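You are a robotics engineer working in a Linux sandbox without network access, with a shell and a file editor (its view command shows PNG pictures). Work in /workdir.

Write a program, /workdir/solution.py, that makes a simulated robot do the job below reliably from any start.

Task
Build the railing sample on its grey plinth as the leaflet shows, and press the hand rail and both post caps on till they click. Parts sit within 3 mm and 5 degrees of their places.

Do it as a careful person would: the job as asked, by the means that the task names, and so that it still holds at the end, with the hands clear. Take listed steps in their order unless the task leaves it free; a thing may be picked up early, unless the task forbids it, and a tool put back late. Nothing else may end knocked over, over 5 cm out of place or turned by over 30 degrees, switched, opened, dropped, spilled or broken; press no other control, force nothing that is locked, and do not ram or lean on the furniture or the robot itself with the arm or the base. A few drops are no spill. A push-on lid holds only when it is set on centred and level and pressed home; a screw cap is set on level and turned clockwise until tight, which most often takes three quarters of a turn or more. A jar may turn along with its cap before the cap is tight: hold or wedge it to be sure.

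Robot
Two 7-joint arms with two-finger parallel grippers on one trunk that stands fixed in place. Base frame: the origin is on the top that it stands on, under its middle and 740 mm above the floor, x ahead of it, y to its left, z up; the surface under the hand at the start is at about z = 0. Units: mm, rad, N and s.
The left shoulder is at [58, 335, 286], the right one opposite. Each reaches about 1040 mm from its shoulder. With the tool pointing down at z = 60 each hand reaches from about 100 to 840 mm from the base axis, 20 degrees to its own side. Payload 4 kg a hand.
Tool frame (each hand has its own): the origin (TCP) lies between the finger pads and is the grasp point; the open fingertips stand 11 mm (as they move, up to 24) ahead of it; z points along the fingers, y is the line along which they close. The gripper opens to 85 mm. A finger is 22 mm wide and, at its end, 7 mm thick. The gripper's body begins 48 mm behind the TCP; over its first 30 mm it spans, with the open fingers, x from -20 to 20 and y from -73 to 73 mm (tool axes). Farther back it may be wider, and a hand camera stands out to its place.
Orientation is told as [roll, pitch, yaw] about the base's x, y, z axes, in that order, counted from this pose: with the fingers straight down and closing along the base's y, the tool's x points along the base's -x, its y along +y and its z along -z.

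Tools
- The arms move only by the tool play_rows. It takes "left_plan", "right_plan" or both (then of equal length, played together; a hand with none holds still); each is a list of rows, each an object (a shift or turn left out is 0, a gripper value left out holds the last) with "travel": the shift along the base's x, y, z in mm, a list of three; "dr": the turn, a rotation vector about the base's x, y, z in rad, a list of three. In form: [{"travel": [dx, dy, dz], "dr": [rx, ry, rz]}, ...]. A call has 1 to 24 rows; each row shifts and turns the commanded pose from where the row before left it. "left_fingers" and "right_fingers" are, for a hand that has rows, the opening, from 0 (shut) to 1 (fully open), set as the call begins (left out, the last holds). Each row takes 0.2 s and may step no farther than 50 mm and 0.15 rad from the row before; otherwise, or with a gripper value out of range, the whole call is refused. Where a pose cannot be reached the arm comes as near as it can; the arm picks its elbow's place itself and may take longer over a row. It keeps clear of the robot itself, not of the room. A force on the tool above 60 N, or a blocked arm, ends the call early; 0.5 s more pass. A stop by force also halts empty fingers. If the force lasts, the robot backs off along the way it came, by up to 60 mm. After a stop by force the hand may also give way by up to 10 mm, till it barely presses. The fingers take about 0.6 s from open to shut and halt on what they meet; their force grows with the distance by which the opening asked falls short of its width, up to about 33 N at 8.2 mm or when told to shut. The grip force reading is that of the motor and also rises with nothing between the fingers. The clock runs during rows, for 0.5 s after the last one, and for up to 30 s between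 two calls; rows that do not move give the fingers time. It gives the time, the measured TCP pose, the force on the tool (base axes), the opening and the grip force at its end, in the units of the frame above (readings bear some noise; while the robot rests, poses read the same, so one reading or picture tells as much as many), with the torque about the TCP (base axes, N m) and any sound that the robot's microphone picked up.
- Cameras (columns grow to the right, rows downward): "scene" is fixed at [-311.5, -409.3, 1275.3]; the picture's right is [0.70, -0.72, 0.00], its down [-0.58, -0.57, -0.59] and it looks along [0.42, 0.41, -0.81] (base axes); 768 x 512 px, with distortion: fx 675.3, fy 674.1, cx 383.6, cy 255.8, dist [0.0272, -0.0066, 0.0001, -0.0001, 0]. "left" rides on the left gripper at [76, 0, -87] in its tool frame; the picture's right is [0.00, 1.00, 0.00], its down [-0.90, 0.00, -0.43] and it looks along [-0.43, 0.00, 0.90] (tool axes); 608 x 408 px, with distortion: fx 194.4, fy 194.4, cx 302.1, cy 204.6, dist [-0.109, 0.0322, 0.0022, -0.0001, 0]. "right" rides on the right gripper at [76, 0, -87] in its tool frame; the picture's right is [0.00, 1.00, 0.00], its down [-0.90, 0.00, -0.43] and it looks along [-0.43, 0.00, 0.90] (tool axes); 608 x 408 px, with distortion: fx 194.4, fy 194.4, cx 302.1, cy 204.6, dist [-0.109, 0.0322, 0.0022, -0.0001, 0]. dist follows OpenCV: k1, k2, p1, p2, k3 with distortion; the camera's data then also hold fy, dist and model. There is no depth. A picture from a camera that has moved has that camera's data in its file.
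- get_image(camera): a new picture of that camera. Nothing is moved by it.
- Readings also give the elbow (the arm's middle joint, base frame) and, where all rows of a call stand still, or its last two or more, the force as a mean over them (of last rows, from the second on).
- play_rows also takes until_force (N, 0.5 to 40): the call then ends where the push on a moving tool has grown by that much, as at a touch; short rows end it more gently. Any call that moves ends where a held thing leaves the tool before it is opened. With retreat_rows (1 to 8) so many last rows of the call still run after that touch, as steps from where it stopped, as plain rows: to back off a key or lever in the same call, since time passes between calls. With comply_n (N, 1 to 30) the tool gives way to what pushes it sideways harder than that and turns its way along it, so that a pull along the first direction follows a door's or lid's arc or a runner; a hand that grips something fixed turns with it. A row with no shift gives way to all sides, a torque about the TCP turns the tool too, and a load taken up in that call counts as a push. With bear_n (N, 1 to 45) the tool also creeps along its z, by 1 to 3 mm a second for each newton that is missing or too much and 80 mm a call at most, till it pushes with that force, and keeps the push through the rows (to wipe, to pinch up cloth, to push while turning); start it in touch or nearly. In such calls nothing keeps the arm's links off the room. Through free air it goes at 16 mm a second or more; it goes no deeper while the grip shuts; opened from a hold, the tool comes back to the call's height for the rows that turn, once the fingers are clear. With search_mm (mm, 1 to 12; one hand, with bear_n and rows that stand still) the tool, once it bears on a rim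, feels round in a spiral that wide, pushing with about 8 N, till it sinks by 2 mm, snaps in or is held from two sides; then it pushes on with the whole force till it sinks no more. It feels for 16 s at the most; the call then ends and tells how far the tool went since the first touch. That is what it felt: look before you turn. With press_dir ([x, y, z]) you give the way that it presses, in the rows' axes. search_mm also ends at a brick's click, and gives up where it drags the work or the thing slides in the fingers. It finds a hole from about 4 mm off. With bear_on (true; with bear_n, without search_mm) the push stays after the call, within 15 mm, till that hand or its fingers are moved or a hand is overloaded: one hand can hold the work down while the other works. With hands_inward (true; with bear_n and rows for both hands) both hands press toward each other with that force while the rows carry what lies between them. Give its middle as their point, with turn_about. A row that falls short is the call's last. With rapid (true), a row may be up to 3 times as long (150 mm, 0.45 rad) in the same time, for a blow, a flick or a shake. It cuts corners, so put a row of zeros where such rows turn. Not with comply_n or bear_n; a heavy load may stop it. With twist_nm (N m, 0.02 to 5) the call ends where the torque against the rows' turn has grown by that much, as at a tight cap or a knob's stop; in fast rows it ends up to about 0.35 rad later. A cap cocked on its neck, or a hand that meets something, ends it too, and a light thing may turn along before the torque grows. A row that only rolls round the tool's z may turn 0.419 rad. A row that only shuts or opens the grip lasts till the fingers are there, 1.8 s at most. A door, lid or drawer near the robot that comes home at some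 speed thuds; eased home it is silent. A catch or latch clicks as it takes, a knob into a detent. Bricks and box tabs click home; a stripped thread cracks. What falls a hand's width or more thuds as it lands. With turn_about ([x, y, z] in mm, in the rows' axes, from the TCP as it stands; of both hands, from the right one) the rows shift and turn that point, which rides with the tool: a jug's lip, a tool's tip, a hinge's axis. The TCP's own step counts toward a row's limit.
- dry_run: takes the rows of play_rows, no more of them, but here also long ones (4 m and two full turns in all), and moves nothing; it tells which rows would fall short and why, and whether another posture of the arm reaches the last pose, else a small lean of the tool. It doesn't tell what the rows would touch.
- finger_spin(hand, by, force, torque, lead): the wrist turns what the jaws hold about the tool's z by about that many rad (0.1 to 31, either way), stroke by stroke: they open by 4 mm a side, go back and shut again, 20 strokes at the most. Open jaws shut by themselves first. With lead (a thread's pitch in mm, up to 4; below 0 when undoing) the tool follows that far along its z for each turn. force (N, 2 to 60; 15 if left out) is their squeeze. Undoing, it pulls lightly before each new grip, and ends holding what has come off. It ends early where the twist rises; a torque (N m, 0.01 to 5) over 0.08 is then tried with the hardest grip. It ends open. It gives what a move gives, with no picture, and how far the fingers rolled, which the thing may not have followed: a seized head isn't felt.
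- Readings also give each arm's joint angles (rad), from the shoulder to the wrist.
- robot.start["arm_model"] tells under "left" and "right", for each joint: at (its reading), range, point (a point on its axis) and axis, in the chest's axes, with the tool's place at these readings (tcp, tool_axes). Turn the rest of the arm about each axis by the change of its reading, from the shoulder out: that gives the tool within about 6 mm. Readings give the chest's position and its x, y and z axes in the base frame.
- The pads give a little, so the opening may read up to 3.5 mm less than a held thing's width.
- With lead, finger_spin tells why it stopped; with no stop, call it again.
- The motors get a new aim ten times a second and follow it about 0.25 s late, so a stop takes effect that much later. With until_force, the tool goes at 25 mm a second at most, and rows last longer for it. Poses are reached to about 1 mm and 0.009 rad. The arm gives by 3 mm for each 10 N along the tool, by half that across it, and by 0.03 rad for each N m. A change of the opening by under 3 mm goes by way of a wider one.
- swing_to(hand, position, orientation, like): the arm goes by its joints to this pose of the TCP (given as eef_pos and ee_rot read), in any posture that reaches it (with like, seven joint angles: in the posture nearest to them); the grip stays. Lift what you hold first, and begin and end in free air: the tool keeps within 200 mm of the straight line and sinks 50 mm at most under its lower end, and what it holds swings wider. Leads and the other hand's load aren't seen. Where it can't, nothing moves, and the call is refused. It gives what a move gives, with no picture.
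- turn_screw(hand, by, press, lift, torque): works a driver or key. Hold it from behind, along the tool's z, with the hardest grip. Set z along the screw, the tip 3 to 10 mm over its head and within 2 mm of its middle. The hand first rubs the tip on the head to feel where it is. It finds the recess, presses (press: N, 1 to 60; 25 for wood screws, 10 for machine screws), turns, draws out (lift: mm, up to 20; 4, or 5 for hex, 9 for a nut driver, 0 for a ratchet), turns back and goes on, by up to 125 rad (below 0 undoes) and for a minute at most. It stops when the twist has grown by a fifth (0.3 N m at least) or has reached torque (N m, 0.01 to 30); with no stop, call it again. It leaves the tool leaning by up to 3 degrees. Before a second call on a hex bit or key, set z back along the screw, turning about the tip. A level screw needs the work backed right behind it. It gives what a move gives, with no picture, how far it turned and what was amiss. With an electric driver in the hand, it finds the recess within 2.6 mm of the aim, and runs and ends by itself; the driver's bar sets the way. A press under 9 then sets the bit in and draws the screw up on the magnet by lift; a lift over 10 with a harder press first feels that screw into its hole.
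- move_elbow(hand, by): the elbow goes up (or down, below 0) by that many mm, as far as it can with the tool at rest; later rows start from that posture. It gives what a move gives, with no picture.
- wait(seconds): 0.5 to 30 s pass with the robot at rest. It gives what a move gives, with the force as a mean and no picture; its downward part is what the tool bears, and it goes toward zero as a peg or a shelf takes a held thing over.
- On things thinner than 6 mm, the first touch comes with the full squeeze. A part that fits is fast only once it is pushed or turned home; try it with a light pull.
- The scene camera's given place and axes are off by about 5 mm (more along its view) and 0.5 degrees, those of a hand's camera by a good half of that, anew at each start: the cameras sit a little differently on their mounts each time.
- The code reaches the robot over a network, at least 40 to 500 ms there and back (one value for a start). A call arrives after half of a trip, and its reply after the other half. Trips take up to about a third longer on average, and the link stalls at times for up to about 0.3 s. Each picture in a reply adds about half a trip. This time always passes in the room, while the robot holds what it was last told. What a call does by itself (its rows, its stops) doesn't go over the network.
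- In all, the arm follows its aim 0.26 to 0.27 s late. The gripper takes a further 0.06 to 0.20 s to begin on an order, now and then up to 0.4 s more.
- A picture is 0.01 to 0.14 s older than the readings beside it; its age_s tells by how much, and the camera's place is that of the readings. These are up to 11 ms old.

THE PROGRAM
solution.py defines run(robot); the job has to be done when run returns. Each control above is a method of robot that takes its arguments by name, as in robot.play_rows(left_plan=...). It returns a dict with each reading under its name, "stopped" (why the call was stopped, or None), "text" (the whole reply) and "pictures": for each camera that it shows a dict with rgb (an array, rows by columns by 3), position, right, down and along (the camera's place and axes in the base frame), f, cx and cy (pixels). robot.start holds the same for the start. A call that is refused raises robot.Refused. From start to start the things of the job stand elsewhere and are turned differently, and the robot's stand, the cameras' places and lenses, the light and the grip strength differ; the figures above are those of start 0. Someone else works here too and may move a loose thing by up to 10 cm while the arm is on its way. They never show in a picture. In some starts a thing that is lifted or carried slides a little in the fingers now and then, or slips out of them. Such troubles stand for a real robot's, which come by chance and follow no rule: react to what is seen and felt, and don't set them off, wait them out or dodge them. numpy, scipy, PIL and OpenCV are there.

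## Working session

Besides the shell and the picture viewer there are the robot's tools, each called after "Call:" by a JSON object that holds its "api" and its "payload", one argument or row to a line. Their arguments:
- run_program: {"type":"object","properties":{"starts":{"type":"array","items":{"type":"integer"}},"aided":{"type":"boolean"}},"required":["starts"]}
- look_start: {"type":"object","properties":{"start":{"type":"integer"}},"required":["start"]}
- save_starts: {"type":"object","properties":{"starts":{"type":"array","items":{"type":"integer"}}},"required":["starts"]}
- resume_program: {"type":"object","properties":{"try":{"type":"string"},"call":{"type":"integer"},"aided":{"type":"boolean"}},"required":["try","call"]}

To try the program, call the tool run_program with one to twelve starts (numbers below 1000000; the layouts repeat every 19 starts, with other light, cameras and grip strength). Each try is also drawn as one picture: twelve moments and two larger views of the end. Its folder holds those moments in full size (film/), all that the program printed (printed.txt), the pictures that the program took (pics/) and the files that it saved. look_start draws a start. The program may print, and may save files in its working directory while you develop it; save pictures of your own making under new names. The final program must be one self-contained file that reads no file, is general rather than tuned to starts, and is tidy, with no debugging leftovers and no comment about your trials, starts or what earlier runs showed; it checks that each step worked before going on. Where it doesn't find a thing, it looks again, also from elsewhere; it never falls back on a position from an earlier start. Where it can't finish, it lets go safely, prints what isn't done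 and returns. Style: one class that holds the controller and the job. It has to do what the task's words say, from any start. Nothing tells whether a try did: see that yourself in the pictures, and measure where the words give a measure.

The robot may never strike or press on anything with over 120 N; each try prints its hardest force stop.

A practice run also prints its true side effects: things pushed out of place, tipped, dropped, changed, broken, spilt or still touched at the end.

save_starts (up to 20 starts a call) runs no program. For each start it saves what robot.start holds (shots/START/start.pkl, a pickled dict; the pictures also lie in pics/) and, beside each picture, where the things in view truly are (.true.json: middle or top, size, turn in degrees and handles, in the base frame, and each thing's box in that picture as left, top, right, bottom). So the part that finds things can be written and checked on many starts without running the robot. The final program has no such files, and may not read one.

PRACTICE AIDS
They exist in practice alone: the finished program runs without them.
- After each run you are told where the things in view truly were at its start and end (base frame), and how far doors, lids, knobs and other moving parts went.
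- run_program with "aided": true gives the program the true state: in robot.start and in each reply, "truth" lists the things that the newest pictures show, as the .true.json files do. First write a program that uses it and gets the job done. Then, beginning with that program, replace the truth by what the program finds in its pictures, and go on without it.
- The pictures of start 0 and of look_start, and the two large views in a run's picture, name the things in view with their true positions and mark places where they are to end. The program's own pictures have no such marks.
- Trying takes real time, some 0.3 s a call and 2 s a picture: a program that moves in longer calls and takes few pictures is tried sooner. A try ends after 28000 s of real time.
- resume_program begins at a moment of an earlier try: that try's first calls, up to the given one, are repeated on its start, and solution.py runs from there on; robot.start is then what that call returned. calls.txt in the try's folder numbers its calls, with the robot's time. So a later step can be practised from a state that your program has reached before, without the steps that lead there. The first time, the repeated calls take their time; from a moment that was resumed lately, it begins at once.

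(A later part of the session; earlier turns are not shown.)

```bash
cd /workdir; cat src/a_head.py src/b_shapes.py
```

```text
"""Build the railing sample on its plinth, in the order of the leaflet.

Every part is described by a small edge model.  The hand cameras find the parts by fitting these
models to their pictures; the arms then set them on with guarded, force-checked moves.
Lengths are in mm, angles in rad, forces in N, and poses are 4 x 4 matrices in the base frame.
"""
import collections
import contextlib
import functools
import heapq
import itertools
import math
from types import SimpleNamespace

import cv2
import numpy as np
from scipy import ndimage
from scipy.spatial.transform import Rotation

UP = np.array([0.0, 0.0, 1.0])
DOWN_AXES = np.diag([-1.0, 1.0, -1.0])
CORNERS = np.array(list(itertools.product((-1, 1), repeat=3)))
NO_BOXES = np.zeros((0, 15))
HANDS = ("left", "right")
OPEN = 85.0
CELL = 2.5  # the grid on which the table is searched
MARGIN = 15.0  # the gap that a moving hand keeps to everything else
CEILING = 400.0  # the height at which a hand is clear of all that is on the table

# The kit's measures: heights over the table for the plinth, over its own foot for a sleeve.
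PLINTH_TOP, POST_FOOT, PIN_TOP, STUB_TOP = 28.0, 32.0, 38.0, 125.5
LOWER_SHELF, UPPER_SHELF, SLEEVE_TOP, RACK_FLOOR = 20.0, 136.0, 190.0, 8.0
POST_X, PIN_X, HOLE_PITCH, RACK_PITCH = 150.0, 55.0, 30.8, 36.0

# How far a pose may be off in a fit: three deviations of shift and three of turn.
ON_TABLE = np.array([20, 20, 0.01, 1e-4, 1e-4, 0.3])
LEANING = np.array([20, 20, 10, 0.2, 0.2, 0.3])
IN_RACK = np.array([4, 4, 0.01, 1e-4, 1e-4, 1e-4])
IN_SEAT = np.array([3, 3, 3, 0.03, 0.03, 0.05])
LENGTHWISE = np.array([20, 0.01, 0.01, 1e-4, 1e-4, 1e-4])
CROSSWISE = np.array([0.4, 20, 0.01, 1e-4, 1e-4, 0.3])


class Trouble(Exception):
    """A step did not go as it should."""


# ---------------------------------------------------------------------------- poses

def unit(v):
    return v / (np.linalg.norm(v, axis=-1, keepdims=True) + 1e-12)


def turn(rotvec):
    return cv2.Rodrigues(np.asarray(rotvec, float))[0]


def turn_between(a, b):
    """The rotation vector, in the outer frame, that turns pose a to pose b."""
    return Rotation.from_matrix(b[:3, :3] @ a[:3, :3].T).as_rotvec()


def pose(place=(0, 0, 0), axes=None, yaw=0.0):
    out = np.eye(4)
    out[:3, :3] = turn(UP * yaw) if axes is None else axes
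    out[:3, 3] = place
    return out


def inverse(p):
    return np.linalg.inv(p)


def apply(p, points):
    return np.asarray(points, float) @ p[:3, :3].T + p[:3, 3]


def nudged(p, shift=(0, 0, 0), rotvec=(0, 0, 0)):
    """The pose shifted, and turned about its own origin, along the outer frame's axes."""
    return pose(p[:3, 3] + shift, turn(rotvec) @ p[:3, :3])


def raised(p, by):
    return nudged(p, UP * by)


def distance(a, b):
    return math.dist(a[:3, 3], b[:3, 3])


def yaw_of(p):
    return math.atan2(p[1, 0], p[0, 0])


def wrap(angle, period=2 * math.pi):
    return (angle + period / 2) % period - period / 2


QUARTER_TURNS = [pose(yaw=quarter * math.pi / 2) for quarter in range(4)]


# ---------------------------------------------------------------------------- models of the parts

def loft(levels, at=(0, 0), sides=4, hole=False, rings=None, upright=True):
    """Edges of an upright solid, or hole, given by its levels (z, half length, half width).

    An edge is (start, end, normal of one face, normal of the other, whether the surface is smooth there).
    """
    angles = (np.arange(sides) + 0.5) * 2 * math.pi / sides
    corners = np.c_[np.cos(angles), np.sin(angles)] * (math.sqrt(2) if sides == 4 else 1)
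    loops = [np.c_[corners * (hx, hy) + at, np.full(sides, z)] for z, hx, hy in levels]
    walls = [unit(np.cross(np.roll(a, -1, 0) - a, b - a)) * (-1 if hole else 1) for a, b in zip(loops, loops[1:])]
    faces = [np.tile(-UP, (sides, 1))] + walls + [np.tile(UP, (sides, 1))]
    edges = [(loops[k][i], loops[k][(i + 1) % sides], faces[k][i], faces[k + 1][i], False)
             for k in (range(len(loops)) if rings is None else rings) for i in range(sides)]
    if upright and not hole:
        edges += [(loops[k][i], loops[k + 1][i], wall[i - 1], wall[i], sides > 4)
                  for k, wall in enumerate(walls) for i in range(sides)]
    return edges


def slab(z0, z1, hx, hy=None, at=(0, 0)):
    """A box as a row of middle, half sizes and axes."""
    return [at[0], at[1], (z0 + z1) / 2, hx, hx if hy is None else hy, (z1 - z0) / 2, 1, 0, 0, 0, 1, 0, 0, 0, 1]


def placed(boxes, at):
    boxes = np.asarray(boxes, float)
    return np.c_[apply(at, boxes[:, :3]), boxes[:, 3:6], (at[:3, :3] @ boxes[:, 6:].reshape(-1, 3, 3)).reshape(-1, 9)]


def grown(boxes, by):
    return boxes + np.r_[0, 0, 0, by, by, by, np.zeros(9)]


def block(z0, z1, hx, hy=None, **more):
    hy = hx if hy is None else hy
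    return loft([(z0, hx, hy), (z1, hx, hy)], **more)


def bore(z0, z1, radius, x=0.0, rings=(1,)):
    return block(z0, z1, radius, at=(x, 0), sides=12, hole=True, rings=rings)


def tube_walls(height, outer, inner):
    mid, half = (outer + inner) / 2, (outer - inner) / 2
    return [slab(0, height, *sizes, at=at) for s in (-1, 1)
            for sizes, at in (((half, outer), (s * mid, 0)), ((outer, half), (0, s * mid)))]


def make_shape(edges, boxes, spacing, turns):
    """Points along the edges, the boxes that fill the part, and how many turns about z leave it alike."""
    points, tangents, normals, smooth, lengths = [], [], [], [], []
    for a, b, n1, n2, is_smooth in edges:
        length = np.linalg.norm(b - a)
        count = max(1, round(length / spacing))
        trim = min(1.0, length / 4)
        for s in trim + (np.arange(count) + 0.5) / count * (length - 2 * trim):
            points.append(a + (b - a) * s / length)
            tangents.append((b - a) / length)
            normals.append((n1, n2))
            smooth.append(is_smooth)
            lengths.append(length / count)
    boxes = np.array(boxes, float)
    inner = np.vstack([box[:3] + CORNERS / 2 * box[3:6] @ box[6:].reshape(3, 3).T for box in boxes])
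    return SimpleNamespace(points=np.array(points), tangents=np.array(tangents), normals=np.array(normals),
                           smooth=np.array(smooth), lengths=np.array(lengths), boxes=boxes, inner=inner, turns=turns)


def plinth_shape():
    edges, boxes = block(0, PLINTH_TOP, 199.4, 49.4), [slab(0, PLINTH_TOP, 199.4, 49.4)]
    for side in (-1, 1):
        post, pin = (side * POST_X, 0), (side * PIN_X, 0)
        edges += loft([(POST_FOOT, 17.3, 17.3), (119.4, 17.3, 17.3), (STUB_TOP, 13.6, 13.6)], at=post)
        edges += block(PLINTH_TOP, POST_FOOT, 20.8, at=post, upright=False)
        edges += loft([(PLINTH_TOP, 3.5, 3.5), (PIN_TOP - 2, 3.5, 3.5), (PIN_TOP, 1.9, 1.9)], at=pin, sides=12)
        boxes += [slab(PLINTH_TOP, 119.4, 17.3, at=post), slab(119.4, STUB_TOP, 13.6, at=post),
                  slab(PLINTH_TOP, PIN_TOP, 2.4, at=pin)]
    return make_shape(edges, boxes, 6, 2)


def sleeve_shape():
    edges = block(0, SLEEVE_TOP, 21.9) + block(0, SLEEVE_TOP, 18.15, hole=True, rings=(1,))
    boxes = tube_walls(SLEEVE_TOP, 21.9, 18.15)
    for shelf in (LOWER_SHELF, UPPER_SHELF):
        edges += block(shelf - 4, shelf + 12, 7, 18, at=(29, 0), rings=(0,))
        boxes += [slab(shelf - 4, shelf, 7, 18, at=(29, 0))]
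        boxes += [slab(shelf, shelf + 12, 7, 1.2, at=(29, side * 16.8)) for side in (-1, 1)]
    return make_shape(edges, boxes, 5, 1)


def rail_shape(height):
    holes = [edge for k in range(-3, 4) for edge in bore(0, height, 7.7, k * HOLE_PITCH)]
    return make_shape(block(0, height, 127, 14) + holes, [slab(0, height, 127, 14)], 6, 2)


def part_shapes():
    card = pose((0, 0, 135), turn((0, -math.pi / 3, 0)))
    card_edges = [(apply(card, a), apply(card, b), card[:3, :3] @ n1, card[:3, :3] @ n2, False)
                  for a, b, n1, n2, _ in block(-2, 0, 150, 210, rings=(1,), upright=False)]
    return {
        "plinth": plinth_shape(),
        "leaflet": make_shape(card_edges, placed([slab(-160, 0, 150, 210)], card), 12, 1),
        "rack": make_shape(block(0, 30, 128.2, 25.6), [slab(0, 30, 128.2, 25.6)], 6, 2),
        "sleeve": sleeve_shape(),
        "bottom rail": rail_shape(27),
        "top rail": rail_shape(18),
        "hand rail": make_shape(block(14, 21.2, 126, 21) + block(0, 14, 112, 17.5, rings=(0,)),
                                [slab(14, 21.2, 126, 21), slab(0, 14, 112, 17.5)], 6, 2),
        "light": make_shape(block(0, 12, 17.2, rings=(0,)) + block(12, 34, 21.8) + block(34, 41, 12.3),
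                            [slab(0, 12, 17.2), slab(12, 34, 21.8), slab(34, 41, 12.3)], 4, 4),
        "cap": make_shape(loft([(0, 26.9, 26.9), (13.5, 26.9, 26.9), (25.5, 4.2, 4.2)]),
                          [slab(0, 13.5, 26.9), slab(13.5, 19.5, 15), slab(19.5, 25.5, 4.2)], 4, 4),
        "skirt": make_shape(block(0, 18, 27.9) + block(0, 18, 22.9, hole=True), tube_walls(18, 27.9, 22.9), 4, 4),
        "block": make_shape(block(0, 24, 11) + bore(0, 24, 4.3, rings=(0, 1)), [slab(0, 24, 11)], 3, 4),
        "baluster": make_shape(loft([(0, 4.8, 4.8), (3, 6.9, 6.9), (123, 6.9, 6.9), (126, 4.8, 4.8)], sides=16),
                               [slab(0, 124, 6.4, 2.6), slab(0, 124, 2.6, 6.4), slab(0, 126, 4.8)], 6, 12),
    }


SHAPES = part_shapes()


def finger_reach(opening):
    """How far the fingertips stand ahead of the TCP."""
    return math.sqrt(57.5 ** 2 - (opening / 2 - 5.5) ** 2) - 33


def finger_boxes(opening):
    """The fingers and their links in the tool's frame."""
    tip, gap = finger_reach(opening), opening / 2
    boxes = [slab(-95, -46, 20, 62 + 11 * opening / 85)]
    for back, front, thick, wide in ((14, 0, 8, 11), (28, 14, 11, 11), (38, 28, 17, 13), (tip + 46, 38, 31, 19)):
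        boxes += [slab(tip - back, tip - front, wide, thick / 2, at=(0, s * (gap + thick / 2))) for s in (-1, 1)]
    return np.array(boxes)


# How many there are of each, and its colour in a picture in which the table reads 100, 100, 100.
KIT = {"plinth": (1, (133, 112, 117)), "leaflet": (1, (195, 166, 176)), "hand rail": (1, (83, 52, 43)),
       "bottom rail": (1, (164, 140, 147)), "top rail": (1, (101, 88, 93)), "rack": (1, (140, 101, 77)),
       "sleeve": (2, (150, 126, 126)), "light": (2, (123, 100, 89)), "skirt": (2, (172, 150, 160)),
       "cap": (2, (228, 195, 206)), "block": (2, (196, 170, 182)), "baluster": (7, (45, 38, 38))}


def new_thing(kind, at, doubt=ON_TABLE):
    return SimpleNamespace(kind=kind, shape=SHAPES[kind], pose=at, doubt=doubt, doubt_axes=np.eye(3), built=False)


def changed(thing, **changes):
    return SimpleNamespace(**{**vars(thing), **changes})


def boxes_of(things):
    return np.vstack([NO_BOXES] + [placed(thing.shape.boxes, thing.pose) for thing in things])


def joined(things):
    """One thing made of all these, in the frame of the first."""
    frames = [inverse(things[0].pose) @ thing.pose for thing in things]
    parts = [(apply(frame, shape.points), shape.tangents @ frame[:3, :3].T, shape.normals @ frame[:3, :3].T,
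              shape.smooth, shape.lengths, placed(shape.boxes, frame), apply(frame, shape.inner))
             for frame, shape in zip(frames, (thing.shape for thing in things))]
    names = ("points", "tangents", "normals", "smooth", "lengths", "boxes", "inner")
    return changed(things[0], shape=SimpleNamespace(**dict(zip(names, map(np.concatenate, zip(*parts))))))


def corners_of(boxes):
    return boxes[:, None, :3] + CORNERS * boxes[:, None, 3:6] @ boxes[:, 6:].reshape(-1, 3, 3).transpose(0, 2, 1)


def heights_of(boxes):
    """The lowest and the highest point of the boxes."""
    heights = corners_of(boxes)[..., 2]
    return heights.min(), heights.max()


def height_of(kind):
    return heights_of(SHAPES[kind].boxes)[1]


def flip(kind):
    """The change of a part's frame that swaps its top and its bottom."""
    return pose(UP * height_of(kind), DOWN_AXES)


@functools.cache
def symmetries(kind):
    """The changes of a part's frame that leave the part as it is."""
    shape = SHAPES[kind]
    turns = [pose(yaw=k * 2 * math.pi / shape.turns) for k in range(shape.turns)]
    return turns + [flip(kind) @ each for each in turns if kind in ("skirt", "block", "baluster")]


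def resting(kind, axes):
    """The part turned like this, with its lowest point on the table and its middle over the origin."""
    points = SHAPES[kind].points @ axes.T
    return pose(np.r_[-(points.min(0) + points.max(0))[:2] / 2, -points[:, 2].min()], axes)


@functools.cache
def fallen_poses(kind):
    """The other ways than upright in which a part can rest on a flat top."""
    quarter = math.pi / 2
    tilts = {"sleeve": [(quarter, 0), (-quarter, 0), (0, quarter), (0, -quarter)], "baluster": [(0, quarter)],
             "block": [(0, quarter)], "skirt": [(0, quarter)], "light": [(0, quarter), (0, math.pi)],
             "cap": [(0, quarter), (0, math.pi - 0.49), (0, math.pi)], "bottom rail": [(quarter, 0)],
             "top rail": [(quarter, 0)], "hand rail": [(math.pi, 0)]}
    return [resting(kind, turn((*tilt, 0))) for tilt in tilts.get(kind, [])]


@functools.cache
def leaning_poses(kind):
    """The ways in which a part can lean on something, in steps that move its ends by about a finger's width."""
    step = min(0.35, 32 / np.ptp(SHAPES[kind].points, axis=0).max())
    last = {"sleeve": 2.2, "light": math.pi, "cap": math.pi}.get(kind, 0.7 if "rail" in kind else math.pi / 2)
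    axes = [(0, 1, 0), (0, -1, 0), (1, 0, 0), (-1, 0, 0)][:4 if kind == "sleeve" else kind in HOLDS]
    return [resting(kind, turn(np.multiply(axis, tilt))) for axis in axes for tilt in np.arange(step, last, step)]


# How each part is held: the width between the fingers, and how low on the part the fingertips may reach.
HOLDS = {"skirt": (56, 4), "block": (22, 8), "sleeve": (44, 156), "bottom rail": (28, 6), "baluster": (14, 93),
         "top rail": (28, 3), "hand rail": (42, 5), "light": (44, 16), "cap": (54, 2.5)}

# The leaflet's steps: the part, what it is set on, its seats there (x, z, yaw), and the heights over
# a seat at which it has to find its way into, onto or between something.
STEPS = [("skirt", "plinth", [(-POST_X, PLINTH_TOP, 0), (POST_X, PLINTH_TOP, 0)], (98, 4)),
         ("block", "plinth", [(-PIN_X, PLINTH_TOP, 0), (PIN_X, PLINTH_TOP, 0)], (10,)),
         ("sleeve", "plinth", [(-POST_X, POST_FOOT, 0), (POST_X, POST_FOOT, math.pi)], (94, 14)),
         ("bottom rail", "plinth", [(0, POST_FOOT + LOWER_SHELF, 0)], (12,)),
         ("baluster", "bottom rail", [(k * HOLE_PITCH, 5, 0) for k in range(-3, 4)], (22,)),
         ("top rail", "plinth", [(0, POST_FOOT + UPPER_SHELF, 0)], (54, 15)),
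         ("hand rail", "top rail", [(0, 8, 0)], (32, 10)),
         ("light", "sleeve", [(0, SLEEVE_TOP - 12, 0)], (12,)),
         ("cap", "light", [(0, 34, 0)], (7,))]
SNAPPING, DRILLED = ("hand rail", "cap"), ("bottom rail", "top rail")


def grasp_pose(kind, pitch, offset):
    """The tool's pose in the part's frame, pitched about the line on which the fingers close."""
    width, lowest = HOLDS[kind]
    axes = turn((0, pitch, 0)) @ DOWN_AXES
    tip = np.array([offset + 6 * axes[0, 2], 0, lowest + 11 * abs(math.sin(pitch))])
    return pose(tip - finger_reach(width - 2) * axes[:, 2], axes)


@functools.cache
def grasps_of(kind, upright):
    """The ways to hold a part, as (cost, grasp); a positive pitch raises the camera's side."""
    styles = [(pitch, 0) for pitch in (0, 0.2, 0.4, 0.6, 0.8)]
    if kind == "skirt":
        styles += [(0.5, 16), (0.6, 12), (0.7, 7)]
    if "rail" in kind:
        styles += [(pitch, offset) for pitch in (0, 0.3) for offset in (-50, -25, 25, 50)]
    elif not upright:
        styles = [(pitch, max(0, 6 * math.sin(pitch) + 11 * abs(math.cos(pitch)) + 2.6 - HOLDS[kind][0] / 2))
                  for pitch in np.arange(0.4, 2.8, 0.195)]
    styles = {(pitch * (6 - side) + abs(offset) / 20, side * pitch, side * offset)
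              for pitch, offset in styles for side in (1, -1)}
    grasps = [(cost, change @ grasp_pose(kind, pitch, offset))
              for cost, pitch, offset in sorted(styles) for change in QUARTER_TURNS[::2 if "rail" in kind else 1]]
    if kind in DRILLED and not upright:  # on its side, it is held by its upper third
        side = inverse(fallen_poses(kind)[0])
        grasps += [(cost, side @ raised(grasp, 18 - HOLDS[kind][1])) for cost, grasp in grasps]
    return grasps


def grip_width(kind, grasp):
    return height_of(kind) if abs(grasp[2, 1]) > 0.9 else HOLDS[kind][0]


def on_its_side(thing):
    return thing.kind in DRILLED and abs(thing.pose[2, 1]) > 0.9


def headroom(kind):
    """The gap under a carried part: more than it can slide in the fingers."""
    return max(22, height_of(kind) - HOLDS[kind][1] + 3)


def final_seat(kind, host, offset, entries):
    """A part's place, with its ways in as (height, yaw): the bottom rail turns in under the upper brackets."""
    ways = [[(entries[0] + headroom(kind), 0)]]
    if kind == "bottom rail":
        ways = [[(195, yaw), (24, yaw), (24, 0)] for yaw in (0.4, -0.4)]
    return SimpleNamespace(host=host, offset=offset, pose=host.pose @ offset, entries=entries, ways=ways)


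def spare_seat(kind, at):
    """A place on the table for the time being."""
    return SimpleNamespace(host=None, pose=at, ways=[[(headroom(kind), 0)]])


def middle_of(thing):
    return apply(thing.pose, UP * heights_of(thing.shape.boxes)[1] / 2)


def over_seat(seat, height, yaw=0.0):
    return nudged(seat.pose, UP * height, UP * yaw)


def poses_between(poses, step):
    """Poses along the straight lines that join these."""
    out = [poses[0]]
    for a, b in zip(poses, poses[1:]):
        shift, spin = b[:3, 3] - a[:3, 3], turn_between(a, b)
        count = int(max(np.linalg.norm(shift), 150 * np.linalg.norm(spin)) / step) + 1
        out += [nudged(a, shift * k / count, spin * k / count) for k in range(1, count + 1)]
    return out
```

```bash
cd /workdir; cat src/g_seeing.py
```

```text
    # ------------------------------------------------------------------------ looking

    def view_of(self, name, picture):
        """A picture with its colours scaled so that the table reads 100 in each, and all about its camera."""
        image = picture["rgb"] * (100 / self.white[name])
        table = image[::2, ::2][is_table(image[::2, ::2])]
        if len(table) > 1500:
            image *= 100 / np.median(table, axis=0)
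        robot = [MAST] + [self.robot_boxes(hand) for hand in HANDS if hand != name]
        if name in HANDS:
            robot += [self.base[name], arm_boxes(self.shoulder[name], self.angles(name))[:1],
                      placed(finger_boxes(self.state[name + "_width"]), self.tool(name))]
        return SimpleNamespace(hand=name, camera=camera_pose(picture) @ self.mounts.get(name, np.eye(4)),
                               image=image.astype(np.float32), own_boxes=np.vstack(robot), dist=picture["dist"],
                               focal=np.array([picture["f"], picture["fy"]]),
                               centre=np.array([picture["cx"], picture["cy"]]))

    def snap(self, camera):
        return self.view_of(camera, self.call("get_image", camera=camera)["pictures"][camera])

    def overlook(self, hand, spot, roll, height):
        """A free posture with the hand upright and its camera about over the spot."""
        shoulder, options = self.shoulder[hand], []
        for yaw, dx, dy in itertools.product(np.arange(12) * math.pi / 6, (0, -50, 50), (0, -50, 50, -100, 100)):
            tool = pose((spot[0] + dx, spot[1] + dy, height), turn(UP * yaw) @ DOWN_AXES)
            tool[:2, 3] -= (tool[:3, :3] @ self.camera_seat[:3, 3])[:2]
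            angles = arm_angles(shoulder, tool)
            if angles is not None:
                options.append((math.hypot(dx, dy) + 50 * abs(angles[6] - roll), angles))
        carried, obstacles = self.carried(hand), self.obstacles(hand)
        for _, angles in sorted(options, key=lambda option: option[0]):
            if self.gap(hand, [angles], carried, obstacles) > MARGIN:
                return angles
        return None

    def sweep(self, middle, columns, height):
        """Take pictures from above, along two lines across the table round y = middle."""
        left_end = min(middle + 480, self.far_y - 130)
        lines = np.arange(left_end, left_end - 1000, -230)
        views = []
        for hand in HANDS:
            mine = [y for y in lines if (y > -60) == (hand == "left")]
            if mine:
                self.park(other_hand(hand))
            mine = mine if hand == "right" else mine[::-1]
            for x, roll, ys in zip(columns, (1.3, -1.3), (mine, mine[::-1])):
                for y in ys:
                    angles = self.overlook(hand, (x, y), roll if hand == "left" else -roll, height)
                    if angles is not None and self.route(hand, angles):
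                        self.travel(hand, angles)
                        views.append(self.snap(hand))
        return views

    def guesses(self, kind, rests, maps_at, area, free, count, doubt=ON_TABLE):
        """Things of this kind at the places, and in those of the resting poses, that match the plan maps best."""
        ranked = []
        for rest in rests:
            upright, lying = abs(rest[2, 2]) > 0.999, abs(rest[2, 2]) < 0.001
            period = 2 * math.pi / (SHAPES[kind].turns if upright else 1)
            alike = 1 if kind != "sleeve" else 4 if upright else 2 if lying else 1
            yaws = (-0.5, 0.5) if kind == "leaflet" else (0, period / alike)
            ranked += [(score, [place @ pose(yaw=k * period / alike) @ rest for k in range(alike)])
                       for score, place in likely_places(kind, rest, maps_at, area, free, yaws, count)]
        ranked = sorted(ranked, key=lambda pair: -pair[0])[:count * min(len(rests), 3)]
        return [new_thing(kind, at, doubt) for _, poses in ranked for at in poses]

    def fallen_guesses(self, kind, maps_at, area, count):
        """Guesses at a part that may have come to rest anyhow: on the table, on the plinth, in a hole or a seat."""
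        things, floors = [], [(0, np.ones(area[2:], bool))]
        floors += [(PLINTH_TOP, ~uncovered(area, grown(boxes_of([plinth]), 20))) for plinth in self.all_of("plinth")]
        for level, free in floors if kind in HOLDS else floors[:1]:
            for rests, doubt in (([np.eye(4)] + fallen_poses(kind), ON_TABLE), (leaning_poses(kind), LEANING)):
                things += self.guesses(kind, [raised(rest, level) for rest in rests], maps_at, area, free, count, doubt)
        things += [new_thing(kind, hole) for hole in self.rack_holes() if kind == "baluster"]
        return things + [new_thing(kind, over_seat(seat, height), LEANING / 3)
                         for seat in self.open_seats(kind) for height in (0, *seat.entries)]

    def rack_holes(self):
        return [rack.pose @ pose((k * RACK_PITCH, 0, RACK_FLOOR)) for rack in self.all_of("rack") for k in range(-3, 4)]

    def weigh(self, thing, views, others):
        """Fit a thing to the views that are nearest to it, and tell how well they bear it out."""
        near = nearest_views(views, thing)
        refine([thing], near, others)
        if thing.kind in ("sleeve", "leaflet") and 0.2 < evidence(thing, near, others).merit < 0.7:
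            refine([thing], near, others, reaches=(14, 14, 14, 10, 10, 8, 6, 4, 2.5, 2))
        return evidence(thing, near, others)

    def find(self, kinds, views, area, least=0.45, fallen=False):
        """Search the area for the missing things of these kinds, and add those that the views bear out."""
        flat = [thing for thing in self.things if fallen and thing.kind not in ("leaflet", "sleeve", "baluster")]
        for view in views:
            view.open = unblocked(view, self.others(*flat), flat)
        maps_at = functools.cache(lambda z: plan_maps(views, area, z))
        for kind in [kind for kind in kinds if kind in self.missing()]:
            count, free = KIT[kind][0] - len(self.all_of(kind)) + 3, uncovered(area, grown(boxes_of(self.things), 6))
            things = (self.fallen_guesses(kind, maps_at, area, count) if fallen
                      else self.guesses(kind, [np.eye(4)], maps_at, area, free, count))
            merits = []
            for thing in things:
                proof = self.weigh(thing, views, self.things)
                merits.append(proof.merit * (proof.seen > 12) - self.misgivings(thing))
            for merit, thing in sorted(zip(merits, things), key=lambda pair: -pair[0]):
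                if kind in self.missing() and merit > least and self.has_room(thing):
                    self.take_in(thing, views)

    def misgivings(self, thing):
        """What speaks against a guess: that it leans, the more if on nothing, hides its holes, or proved wrong."""
        unpropped = thing.doubt is LEANING and clearance(boxes_of([thing]), self.standing(thing)) > 8
        mirages = sum(distance(thing.pose, at) < 8 for at in self.mirages)
        return 0.06 * (thing.doubt is not ON_TABLE or on_its_side(thing)) + 0.12 * unpropped + 0.1 * mirages

    def take_in(self, thing, views):
        """Add a thing to the list, in the best of the poses that look much like its own."""
        trials = [thing] + [changed(thing, pose=at) for at in sidesteps(thing)]
        thing = max(trials, key=lambda trial: self.weigh(trial, views, self.things).presence)
        thing.pose = placed_lengthwise(thing, nearest_views(views, thing), self.things, 4)
        if thing.kind == "sleeve" and thing.pose[2, 2] > 0.9:
            thing = max((changed(thing, pose=thing.pose @ change) for change in QUARTER_TURNS),
                        key=lambda trial: detail_votes(trial, views, self.things))
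        self.things.append(thing)
        boxes = boxes_of([thing])
        self.clutter = self.clutter[[box[3] > 100 or clearance(box[None], boxes) > 5 for box in self.clutter]]

    def has_room(self, thing):
        """Whether a thing can be where it seems to be, given all the others."""
        holders = ("rack", "bottom rail") if thing.kind == "baluster" and thing.pose[2, 2] > 0.99 else ()
        boxes = boxes_of([other for other in self.things if other.kind not in holders])
        return (clearance(boxes_of([thing]), np.vstack([boxes, MAST])) > (-20 if self.seat_of(thing) else -5)
                and apply(thing.pose, thing.shape.points)[:, 2].min() > -5
                and all(distance(thing.pose, twin.pose) > 12 for twin in self.all_of(thing.kind)))

    def calibrate(self, views):
        """Fit all that is known so far together with the cameras' seats on the hands."""
        if self.things:
            refine(self.things, views, reaches=(18, 18, 14, 14, 10, 10, 8, 6, 4, 3, 2), mounts=self.mounts)

    def missing(self):
        return [kind for kind, (count, _) in KIT.items() if len(self.all_of(kind)) < count]

    def all_found(self):
        return set(self.missing()) <= {"leaflet"}

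    def survey(self):
        """Look the table over until every part is found, then map whatever else stands on it."""
        for hand in HANDS:
            self.slide(hand, raised(self.tool(hand), max(1, 360 - self.tool(hand)[2, 3])))
        views, middle = [view for view in self.views if view.hand in HANDS], self.far_y - 500
        for columns, shift in (((200, 470), 0), ((120, 350), -115), ((280, 560), -230)):
            views += self.sweep(middle + shift, columns, 330)
            self.far_x, self.far_y, self.room = measure_room(views)
            area = search_area((-60, middle + shift - 700), (self.far_x, self.far_y))
            self.things = []
            self.find(["plinth", "leaflet"], views, area, least=0.3)
            for kinds in (["hand rail", "bottom rail", "top rail", "rack", "light", "skirt", "cap"], ["top rail"]):
                self.calibrate(views)
                self.find(kinds, views, area)
            self.find(["block"], views, area)
            self.find(["sleeve"], views, area)
            self.things += [new_thing("baluster", hole) for hole in self.rack_holes()]
            self.calibrate(views)
            if self.all_found():
                break
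        if not self.all_of("plinth"):
            raise Trouble("the plinth is not to be found")
        for view in views:
            view.open = unblocked(view, self.things)
        known = np.vstack([boxes_of(self.things), *self.base.values(), MAST[:3], self.room[1:]])
        self.clutter = np.vstack([clutter_boxes(views, area, uncovered(area, grown(known, 12))),
                                  slab(0, 290, 2000, 500, at=(0, area[1] - 500))])

    def lose(self, thing, since=None):
        """Strike a thing off the list, and note that it has to be looked for along its way."""
        self.things = self.others(thing)
        since = thing.pose if since is None else since
        self.doubtful += list(np.linspace(thing.pose[:2, 3], since[:2, 3], int(distance(thing.pose, since) / 60) + 1))

    def look_again(self):
        """Look the doubtful spots over, and then farther and farther round them, till all is accounted for."""
        spots, views = np.array(self.doubtful), []
        self.searches += 1
        grid = spots[0] + (np.mgrid[-8:8, -10:10].reshape(2, -1).T + (self.searches / 2) % 1) * 150
        grid = grid[(grid[:, 0] > -20) & (grid[:, 0] < self.far_x) & (grid[:, 1] < self.far_y - 40)]
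        apart = np.linalg.norm(grid[:, None] - spots, axis=-1).min(1)
        for near, far, least in ((-1, 155, 0.67), (155, 280, 0.62), (280, 430, 0.57)):
            stations = list(grid[(apart > near) & (apart <= far)])
            for hand in (self.hand, other_hand(self.hand)):
                views += self.visit(hand, stations)
            area = search_area(np.maximum(spots.min(0) - far - 50, (-60, -2000)),
                               np.minimum(spots.max(0) + far + 50, (self.far_x, self.far_y)))
            self.find_build(views)
            for thing in self.others(*self.built(), *self.all_of("leaflet")):
                if np.linalg.norm(spots - thing.pose[:2, 3], axis=1).min() < far + 50:
                    before, proof = thing.pose, self.weigh(thing, views, self.others(thing))
                    if proof.seen <= 12 or proof.presence < 0.5:
                        thing.pose = before
                    if proof.seen > 12 and proof.presence < 0.35:
                        self.things = self.others(thing)
            self.find([kind for kind in KIT if kind != "leaflet"], views, area,
                      max(0.45, least - 0.05 * self.searches), fallen=True)
            if self.all_found():
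                self.doubtful, self.searches = [], 0
                return
        if self.searches < 3:
            raise Trouble("not to be found: " + ", ".join(self.missing()))

    def find_build(self, views):
        """Find the plinth again with all that is built on it, if the views show that it has moved."""
        whole, others = joined(self.built()), self.others(*self.built())
        trials = [changed(whole)]
        proofs = [self.weigh(trials[0], views, others)]
        if proofs[0].seen < 40:
            return
        if proofs[0].support < 0.55:
            area = search_area(whole.pose[:2, 3] - 320, whole.pose[:2, 3] + 320)
            for view in views:
                view.open = unblocked(view, others)
            yaws, maps_at = yaw_of(whole.pose) + np.array([-0.8, 0.8]), lambda z: plan_maps(views, area, z)
            places = likely_places("plinth", np.eye(4), maps_at, area, 1, yaws, 4)
            trials += [changed(whole, pose=at) for _, at in places]
            proofs += [self.weigh(trial, views, others) for trial in trials[1:]]
        self.shift_build(trials[np.argmax([proof.support for proof in proofs])].pose)

    def visit(self, hand, stations):
        """Take pictures from over those of the stations that suit this hand, and strike them off."""
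        side, views = 1 if hand == "left" else -1, []
        todo = [spot for spot in stations if side * spot[1] > -260 and math.dist(spot, self.shoulder[hand][:2]) < 760]
        while todo:
            spot = min(todo, key=lambda spot: math.dist(spot, self.tool(hand)[:2, 3]))
            todo = [other for other in todo if other is not spot]
            self.park(other_hand(hand))
            angles = self.overlook(hand, spot, self.angles(hand)[6], 290)
            if angles is not None and self.route(hand, angles):
                self.travel(hand, angles)
                views.append(self.snap(hand))
                stations[:] = [other for other in stations if other is not spot]
        return views

    def past_load(self, view):
        """The view, with what the hand holds counted among the things that block it."""
        return changed(view, own_boxes=np.vstack([view.own_boxes, boxes_of([self.held] if self.held else [])]))

    def sight(self, thing, others, enough, view):
        """The view, or another that shows more of a thing if it shows too little; the hand steps aside for that."""
        hand, start = self.hand, self.aim[self.hand]
        carried, obstacles = self.carried(hand), self.obstacles(hand)
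        views = [view]
        for step in ((0, 70, -20), (0, -70, -20), (-60, 0, -20), (60, 0, -20), (0, 0, -70)):
            if evidence(thing, views[-1:], others).seen > enough:
                break
            path = [raised(start, 20), nudged(start, np.r_[(start[:3, :3] @ step)[:2], -step[2]])]
            chain = self.postures(hand, poses_between(path, 15))
            if chain and self.gap(hand, chain, carried, obstacles) > 8 and self.follow(hand, path):
                views.append(self.past_load(self.snap(hand)))
                self.follow(hand, [path[0], start])
        return max(views, key=lambda view: evidence(thing, [view], others).seen)

    def fit(self, thing, view, doubt, others, axes=np.eye(3), reaches=(6, 4, 2.5, 2), starts=None):
        """The pose of a thing in a fresh view, or None if the view does not show it about where it should be."""
        if starts is None:
            starts = [nudged(thing.pose, side * 4 * axes[:, k]) for k in range(3) if doubt[k] >= 4 for side in (-1, 1)]
        best, highest = None, 0.42
        for start in [thing.pose] + starts:
            trial = changed(thing, pose=start, doubt=np.array(doubt), doubt_axes=axes)
            refine([trial], [view], others, reaches)
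            proof = evidence(trial, [view], others)
            merit = (proof.support + proof.presence) / 2 - 0.04 * (start is not thing.pose)
            if merit > highest and proof.seen > 4:
                best, highest = trial.pose, merit
        return best

    def locate(self, thing, view):
        """The pose of a loose part in a close view, or None if the view does not show it as it should stand."""
        others, upright = self.others(thing), thing.pose[2, 2] > 0.9
        if is_long(thing):  # its ends may not show, so it keeps its place lengthwise unless they tell otherwise
            found = self.fit(thing, view, CROSSWISE, others, turn(UP * yaw_of(thing.pose)), starts=sidesteps(thing))
        else:
            found = self.fit(thing, view, IN_RACK if thing.kind == "baluster" and upright else ON_TABLE, others)
        if found is None:
            return None
        found = placed_lengthwise(changed(thing, pose=found), [view], others, 12)
        if upright and detail_votes(changed(thing, pose=found), [view], others) < -1.5:
            return found @ fallen_poses(thing.kind)[0] if thing.kind in DRILLED else None
        return found

    def built(self):
        """The plinth and all that is built on it."""
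        return self.all_of("plinth") + [thing for thing in self.things if thing.built]

    def shift_build(self, plinth_pose):
        change = plinth_pose @ inverse(self.built()[0].pose)
        for thing in self.built():
            thing.pose = change @ thing.pose

    def follow_build(self, view, thorough=False):
        """See where the plinth stands now: close to where it was, or else by a better look; tell if it took that."""
        whole, others, view = joined(self.built()), self.others(*self.built(), self.held), self.past_load(view)
        found = self.fit(whole, view, (1.5, 1.5, 0.3, 0.001, 0.001, 0.004), others, reaches=(4, 2.5, 2))
        thorough |= found is None or evidence(changed(whole, pose=found), [view], others).support < 0.6
        if thorough:
            found = self.fit(whole, self.sight(whole, others, 130, view), (4, 4, 0.3, 0.001, 0.001, 0.02), others)
        if found is None:
            self.doubtful.append(whole.pose[:2, 3])
            raise Trouble("the plinth is not where it was")
        self.shift_build(found)
        return thorough
```

```bash
cd /workdir; cat src/h_plan.py
```

```text
    # ------------------------------------------------------------------------ choosing hand and grasp

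    def postures(self, hand, tools):
        """The joint angles at these tool poses, or None if the arm cannot go through them in one posture."""
        chain = []
        for tool in tools:
            chain.append(arm_angles(self.shoulder[hand], tool))
            if chain[-1] is None or np.abs(chain[-1] - chain[-2:][0]).max() > 1.2:
                return None
        return chain

    def leg(self, hand, tools):
        """The tool's poses down to a grasp or a seat, with their cost; None if the arm cannot reach them."""
        chain = self.postures(hand, tools + [raised(tools[-1], 60)])
        if chain is None:
            return None
        crowding = max(0, 300 - math.dist(tools[-1][:2, 3], self.shoulder[other_hand(hand)][:2])) / 30
        failures = sum(distance(tools[-1], tool) < 15 and np.linalg.norm(turn_between(tools[-1], tool)) < 0.15
                       for tool in self.failed)
        return SimpleNamespace(tools=tools, chain=chain, cost=max(map(strain, chain)) + crowding + 3 * failures,
                               opening=None, squeeze=None)

    def finger_room(self, hand, leg, thing, grasp):
        """The widest opening with which the hand can pass along a leg, and the cost of the squeeze."""
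        obstacles, width = self.obstacles(hand, but=[thing], other_arm=False), grip_width(thing.kind, grasp)
        for path in (leg.tools[-1:], poses_between(leg.tools + [raised(leg.tools[-1], 60)], 12)):
            chain = self.postures(hand, path)
            if chain is None or self.gap(hand, chain, hand_boxes(width + 1), obstacles) < 2:
                return None, math.inf
        for slack, cost in ((8, 0), (5, 0.5), (3.5, 1.5), (2.5, 3)):
            boxes = hand_boxes(width + 2 * slack)
            if self.gap(hand, chain, boxes, obstacles) > 2:
                return width + 2 * slack, cost + 6 * (self.hover(hand, path[-1], boxes, obstacles) is None)
        return None, math.inf

    def grip_frame(self, thing):
        """The pose for which a part is gripped: its own, but level for a skirt that hangs askew round its post."""
        seat = thing.kind == "skirt" and self.seat_of(thing)
        if not seat:
            return thing.pose
        level = min((seat.pose @ change for change in symmetries("skirt")),
                    key=lambda at: np.linalg.norm(turn_between(at, thing.pose)))
        return nudged(level, middle_of(thing) - middle_of(changed(thing, pose=level)))

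    def options(self, hand, things, seats):
        """All the ways in which this hand can reach one of the things, and then one of the seats."""
        legs = {}
        for thing in things:
            twins = [changed(thing, pose=thing.pose @ change) for change in symmetries(thing.kind)]
            frames = [self.grip_frame(twin) for twin in twins]
            for cost, grasp in grasps_of(thing.kind, max(frame[2, 2] for frame in frames) > 0.9):
                picks = []
                for twin, frame in zip(twins, frames):
                    tool = frame @ grasp
                    if tool[2, 2] < -0.3 and abs(tool[2, 1]) < (0.3 if thing.kind == "baluster" else 0.55):
                        key = (tool.round(2) + 0.0).tobytes()
                        if key not in legs:
                            legs[key] = self.leg(hand, [raised(tool, 40), tool])
                        picks += [(twin.pose, legs[key])] if legs[key] else []
                for n, (seat, way) in enumerate((seat, way) for seat in seats for way in seat.ways if picks):
                    key = (n, grasp.tobytes())
                    if key not in legs:
                        legs[key] = self.leg(hand, [over_seat(seat, *step) @ grasp for step in way + [(0, 0)]])
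                    put = legs[key]
                    for frame, pick in picks if put else ():
                        swings = np.abs(np.diff([self.angles(hand), pick.chain[0], put.chain[0]], axis=0)).max(1).sum()
                        yield SimpleNamespace(hand=hand, thing=thing, frame=frame, grasp=grasp, pick=pick, put=put,
                                              seat=seat, way=way, cost=cost + pick.cost + put.cost + 0.3 * swings
                                              + 0.5 * self.parked[hand])

    def plan(self, things, seats):
        """The best choice of part, seat, hand and grasp, or None if there is none."""
        options = [option for hand in HANDS for option in self.options(hand, things, seats)]
        best, lowest = None, math.inf
        for option in sorted(options, key=lambda option: option.cost):
            hand, cost = option.hand, option.cost
            if cost >= lowest:
                break
            for leg in (option.pick, option.put):
                if cost < lowest and leg.squeeze is None:
                    leg.opening, leg.squeeze = self.finger_room(hand, leg, option.thing, option.grasp)
                cost += leg.squeeze or 0
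            if cost < lowest:
                option.room = self.room_for(hand, option.pick.chain + option.put.chain)
                if option.room is not None:
                    best, lowest = option, cost
        return best

    def room_for(self, hand, chain):
        """The room that an arm needs for these postures, or None if the other arm cannot keep out of it."""
        room = grown(np.vstack([arm_and_hand(self.shoulder[hand], angles) for angles in chain]), 20)
        return None if self.parking(other_hand(hand), room) is None else room

    def standing(self, thing):
        """All that stands on the table besides this thing."""
        return np.vstack([self.room[1:], self.clutter, MAST[:3], *self.base.values(), boxes_of(self.others(thing))])

    def spare_seats(self, thing, rests, near, gap=25):
        """Free places to put a part down in one of these ways, nearest first: for each, its seats in all turns."""
        boxes = self.standing(thing)
        spots = [spot for spot in np.mgrid[150:self.far_x - 80:60, -500:self.far_y - 100:60].reshape(2, -1).T
                 if all(math.dist(spot, bad) > 30 for bad in self.bad_spots)]
        for rest in rests:
            yaws = np.arange(0, 2 * math.pi / (min(thing.shape.turns, 8) if rest[2, 2] > 0.9 else 1), math.pi / 4)
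            found = 0
            for spot in sorted(spots, key=lambda spot: math.dist(spot, near)):
                places = [pose((*spot, 0), yaw=yaw) @ rest for yaw in yaws if found < 12]
                places = [place for place in places if clearance(placed(thing.shape.boxes, place), boxes, gap) == gap]
                if places:
                    found += 1
                    yield [spare_seat(thing.kind, place) for place in places]

    def plan_stopover(self, things, seats):
        """A plan to put a part down where, and how, one of the hands can take it on to its seat."""
        for thing in things:
            here = thing.pose
            rests = [np.eye(4)] + [rest for rest in fallen_poses(thing.kind) if rest[2, 2] > here[2, 2] + 0.5]
            for spares in self.spare_seats(thing, rests, (here[:2, 3] + seats[0].pose[:2, 3]) / 2):
                useful = []
                for spare in spares:
                    thing.pose = spare.pose
                    useful += [spare] if spare.pose[2, 2] < 0.5 or self.plan([thing], seats) else []
                thing.pose = here
                if plan := self.plan([thing], useful):
                    return plan
        return None

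    def plan_roll(self, thing):
        """A plan to stand a rail that does not show its holes on an edge, so that it rolls on the same way; or None."""
        if on_its_side(thing):
            if thing.pose[:3, 2] @ self.rolling < 0:
                thing.pose = thing.pose @ flip(thing.kind)
            on_edge = raised(resting(thing.kind, turn((0.6, 0, 0))), 3)
            for spares in self.spare_seats(thing, [on_edge], thing.pose[:2, 3]):
                if plan := self.plan([thing], spares):
                    return plan
        return None

    def can_grip(self, thing, without=None):
        """Whether a hand can get round a part where it is, or could if another were not there."""
        everything, self.things = self.things, self.others(without)
        plan, self.things = self.plan([thing], [spare_seat(thing.kind, thing.pose)]), everything
        return plan is not None

    def plan_clearing(self, thing):
        """A plan to move a loose part aside that keeps the hands from this one, or None."""
        if self.can_grip(thing):
            return None
        blockers = [other for other in self.others(thing, *self.built(), *self.all_of("baluster"))
                    if other.kind in HOLDS and distance(other.pose, thing.pose) < 250 and self.can_grip(thing, other)]
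        for other, gap in itertools.product(blockers, (110, 60)):
            for spares in self.spare_seats(other, [np.eye(4)], other.pose[:2, 3], gap):
                if plan := self.plan([other], spares):
                    return plan
        return None

    def plan_put_down(self):
        """A plan to put the held part down, turned as little as may be."""
        hand, thing, grasp = self.hand, self.held, inverse(self.in_hand)
        changes = symmetries(thing.kind)
        rests = sorted([np.eye(4)] + fallen_poses(thing.kind),
                       key=lambda rest: -max((rest @ change)[2, :3] @ thing.pose[2, :3] for change in changes))
        for spares in self.spare_seats(thing, rests, thing.pose[:2, 3]):
            seats = [changed(spare, pose=spare.pose @ change) for spare in spares for change in changes]
            for seat in sorted(seats, key=lambda seat: np.linalg.norm(turn_between(thing.pose, seat.pose)))[:8]:
                put = self.leg(hand, [over_seat(seat, *step) @ grasp for step in seat.ways[0] + [(10, 0)]])
                if put:
                    put.opening, _ = self.finger_room(hand, put, thing, grasp)
                if put and put.opening:
                    return SimpleNamespace(hand=hand, seat=seat, way=seat.ways[0], put=put)
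        return None

    def plan_drag(self, thing):
        """A plan to draw a part to where it can be gripped, or at least into the open; or None."""
        boxes, around, here, ways = boxes_of([thing]), self.standing(thing), thing.pose, []
        around = around[corners_of(around)[..., 2].max(1) > heights_of(boxes)[0] + 3]
        for bearing, length in itertools.product(np.arange(12) * math.pi / 6, (50, 100)):
            shift = turn(UP * bearing)[:, 0] * length
            gaps = [clearance(placed(boxes, pose(shift * share)), around, 60) for share in np.linspace(0, 1, 12)]
            if min(gaps) > min(gaps[0], 3) - 1.5 and here[0, 3] + shift[0] > min(here[0, 3] - 1, 40):
                thing.pose = nudged(here, shift)
                ways.append((100 * (not self.can_grip(thing)) + length / 2 - gaps[-1], shift))
        thing.pose = here
        for _, shift in sorted(ways, key=lambda way: way[0]):
            for _, hand, leg in sorted(self.drags(thing, shift), key=lambda option: option[0]):
                chain = self.postures(hand, poses_between(leg.tools + [raised(leg.tools[-1], 60)], 12))
                if chain and self.gap(hand, chain, hand_boxes(0), self.obstacles(hand, [thing], other_arm=False)) > 2:
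                    room = self.room_for(hand, leg.chain)
                    if room is not None:
                        return SimpleNamespace(hand=hand, thing=thing, leg=leg, room=room)
        return None

    def drags(self, thing, shift):
        """The ways to shift a part with the shut fingertips in it, or on it behind its middle, as (cost, hand, leg)."""
        leads = (0, 16) if thing.kind == "skirt" else (-HOLDS[thing.kind][0] / 4,)
        low = np.r_[middle_of(thing)[:2], max(5, heights_of(boxes_of([thing]))[1] - 14)]
        for hand, yaw, pitch, lead in itertools.product(HANDS, np.arange(8) * math.pi / 4,
                                                        (0, 0.3, -0.3, 0.6, -0.6, 0.8, -0.8), leads):
            axes = turn(UP * yaw) @ turn((0, pitch, 0)) @ DOWN_AXES
            tool = pose(low + lead * unit(shift) - axes @ (-11 * np.sign(axes[2, 0]), 0, finger_reach(0)), axes)
            if leg := self.leg(hand, [raised(tool, 40), tool, nudged(tool, shift)]):
                yield leg.cost + 4 * abs(pitch) + lead / 8, hand, leg

    def hover(self, hand, tool, carried, obstacles):
        """The nearest pose over this one, or else aslant from it, from which hand and load can swing away; or None."""
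        slants = [unit(turn(UP * k * math.pi / 4) @ (1, 0, rise)) for rise in (1.5, 0.4) for k in range(8)]
        for way in [UP] + slants:
            gaps = []
            for length in range(0, 260, 20):
                above = nudged(tool, way * length)
                chain = self.postures(hand, [tool, above])
                gaps.append(self.gap(hand, chain[1:], carried, obstacles) if chain else -math.inf)
                if gaps[-1] > MARGIN:
                    return above
                if not chain or gaps[-1] < min(2, gaps[0] - 3):
                    break
        return None

    def free_over(self, hand, tool):
        """The pose from which the hand, as it is now, comes down to this one; the same, if there is none better."""
        above = self.hover(hand, tool, self.carried(hand), self.obstacles(hand))
        return tool if above is None else above

    def approach(self, hand, tool):
        """Swing to a free pose over this one, and come down to it on a straight line."""
        above = self.free_over(hand, tool)
        angles = arm_angles(self.shoulder[hand], above)
        if angles is None:
            raise Trouble("the place is out of reach")
        self.travel(hand, angles)
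        if above[2, 3] > tool[2, 3]:
            self.settle(hand, tool)

    def bring(self, goal):
        """Carry the held part to a pose: level, slowly and low if there is such a way, else by swings."""
        hand, thing, grasp = self.hand, self.held, inverse(self.in_hand)
        carried, obstacles = self.carried(hand), self.obstacles(hand)
        there, track = arm_angles(self.shoulder[hand], goal @ grasp), None
        spin = turn_between(thing.pose, goal)
        if there is not None and math.dist(thing.pose[2, :3], goal[2, :3]) < 0.1:
            roll = (there - self.angles(hand)) @ [1, 0, 0, 0, 0, 0, -1]
            track = low_track(thing.kind, self.aim[hand] @ self.in_hand, goal, roll + wrap(spin[2] - roll),
                              placed(carried, grasp), np.vstack([obstacles, grown(self.base[hand], 12)]),
                              lambda at: arm_angles(self.shoulder[hand], at @ grasp))
        chain = track and self.postures(hand, poses_between([at @ grasp for at in track[1:-1]], 15))
        if not (chain and self.gap(hand, chain, carried, obstacles) > 4
                and self.follow(hand, [at @ grasp for at in track[1:]])):
            self.withdraw(hand, 15)
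            self.approach(hand, goal @ grasp)

    def withdraw(self, hand, rise):
        """Go straight up by that much, and on till the hand and its load are in free air."""
        up = raised(self.tool(hand), np.clip(CEILING - self.tool(hand)[2, 3], 1, rise))
        free = self.free_over(hand, up)
        for goal in [up, free] if math.dist(up[:2, 3], free[:2, 3]) > 1 else [free]:
            if self.slide(hand, goal, step=12):
                raise Trouble(f"the {hand} hand was stopped on its way up")
```

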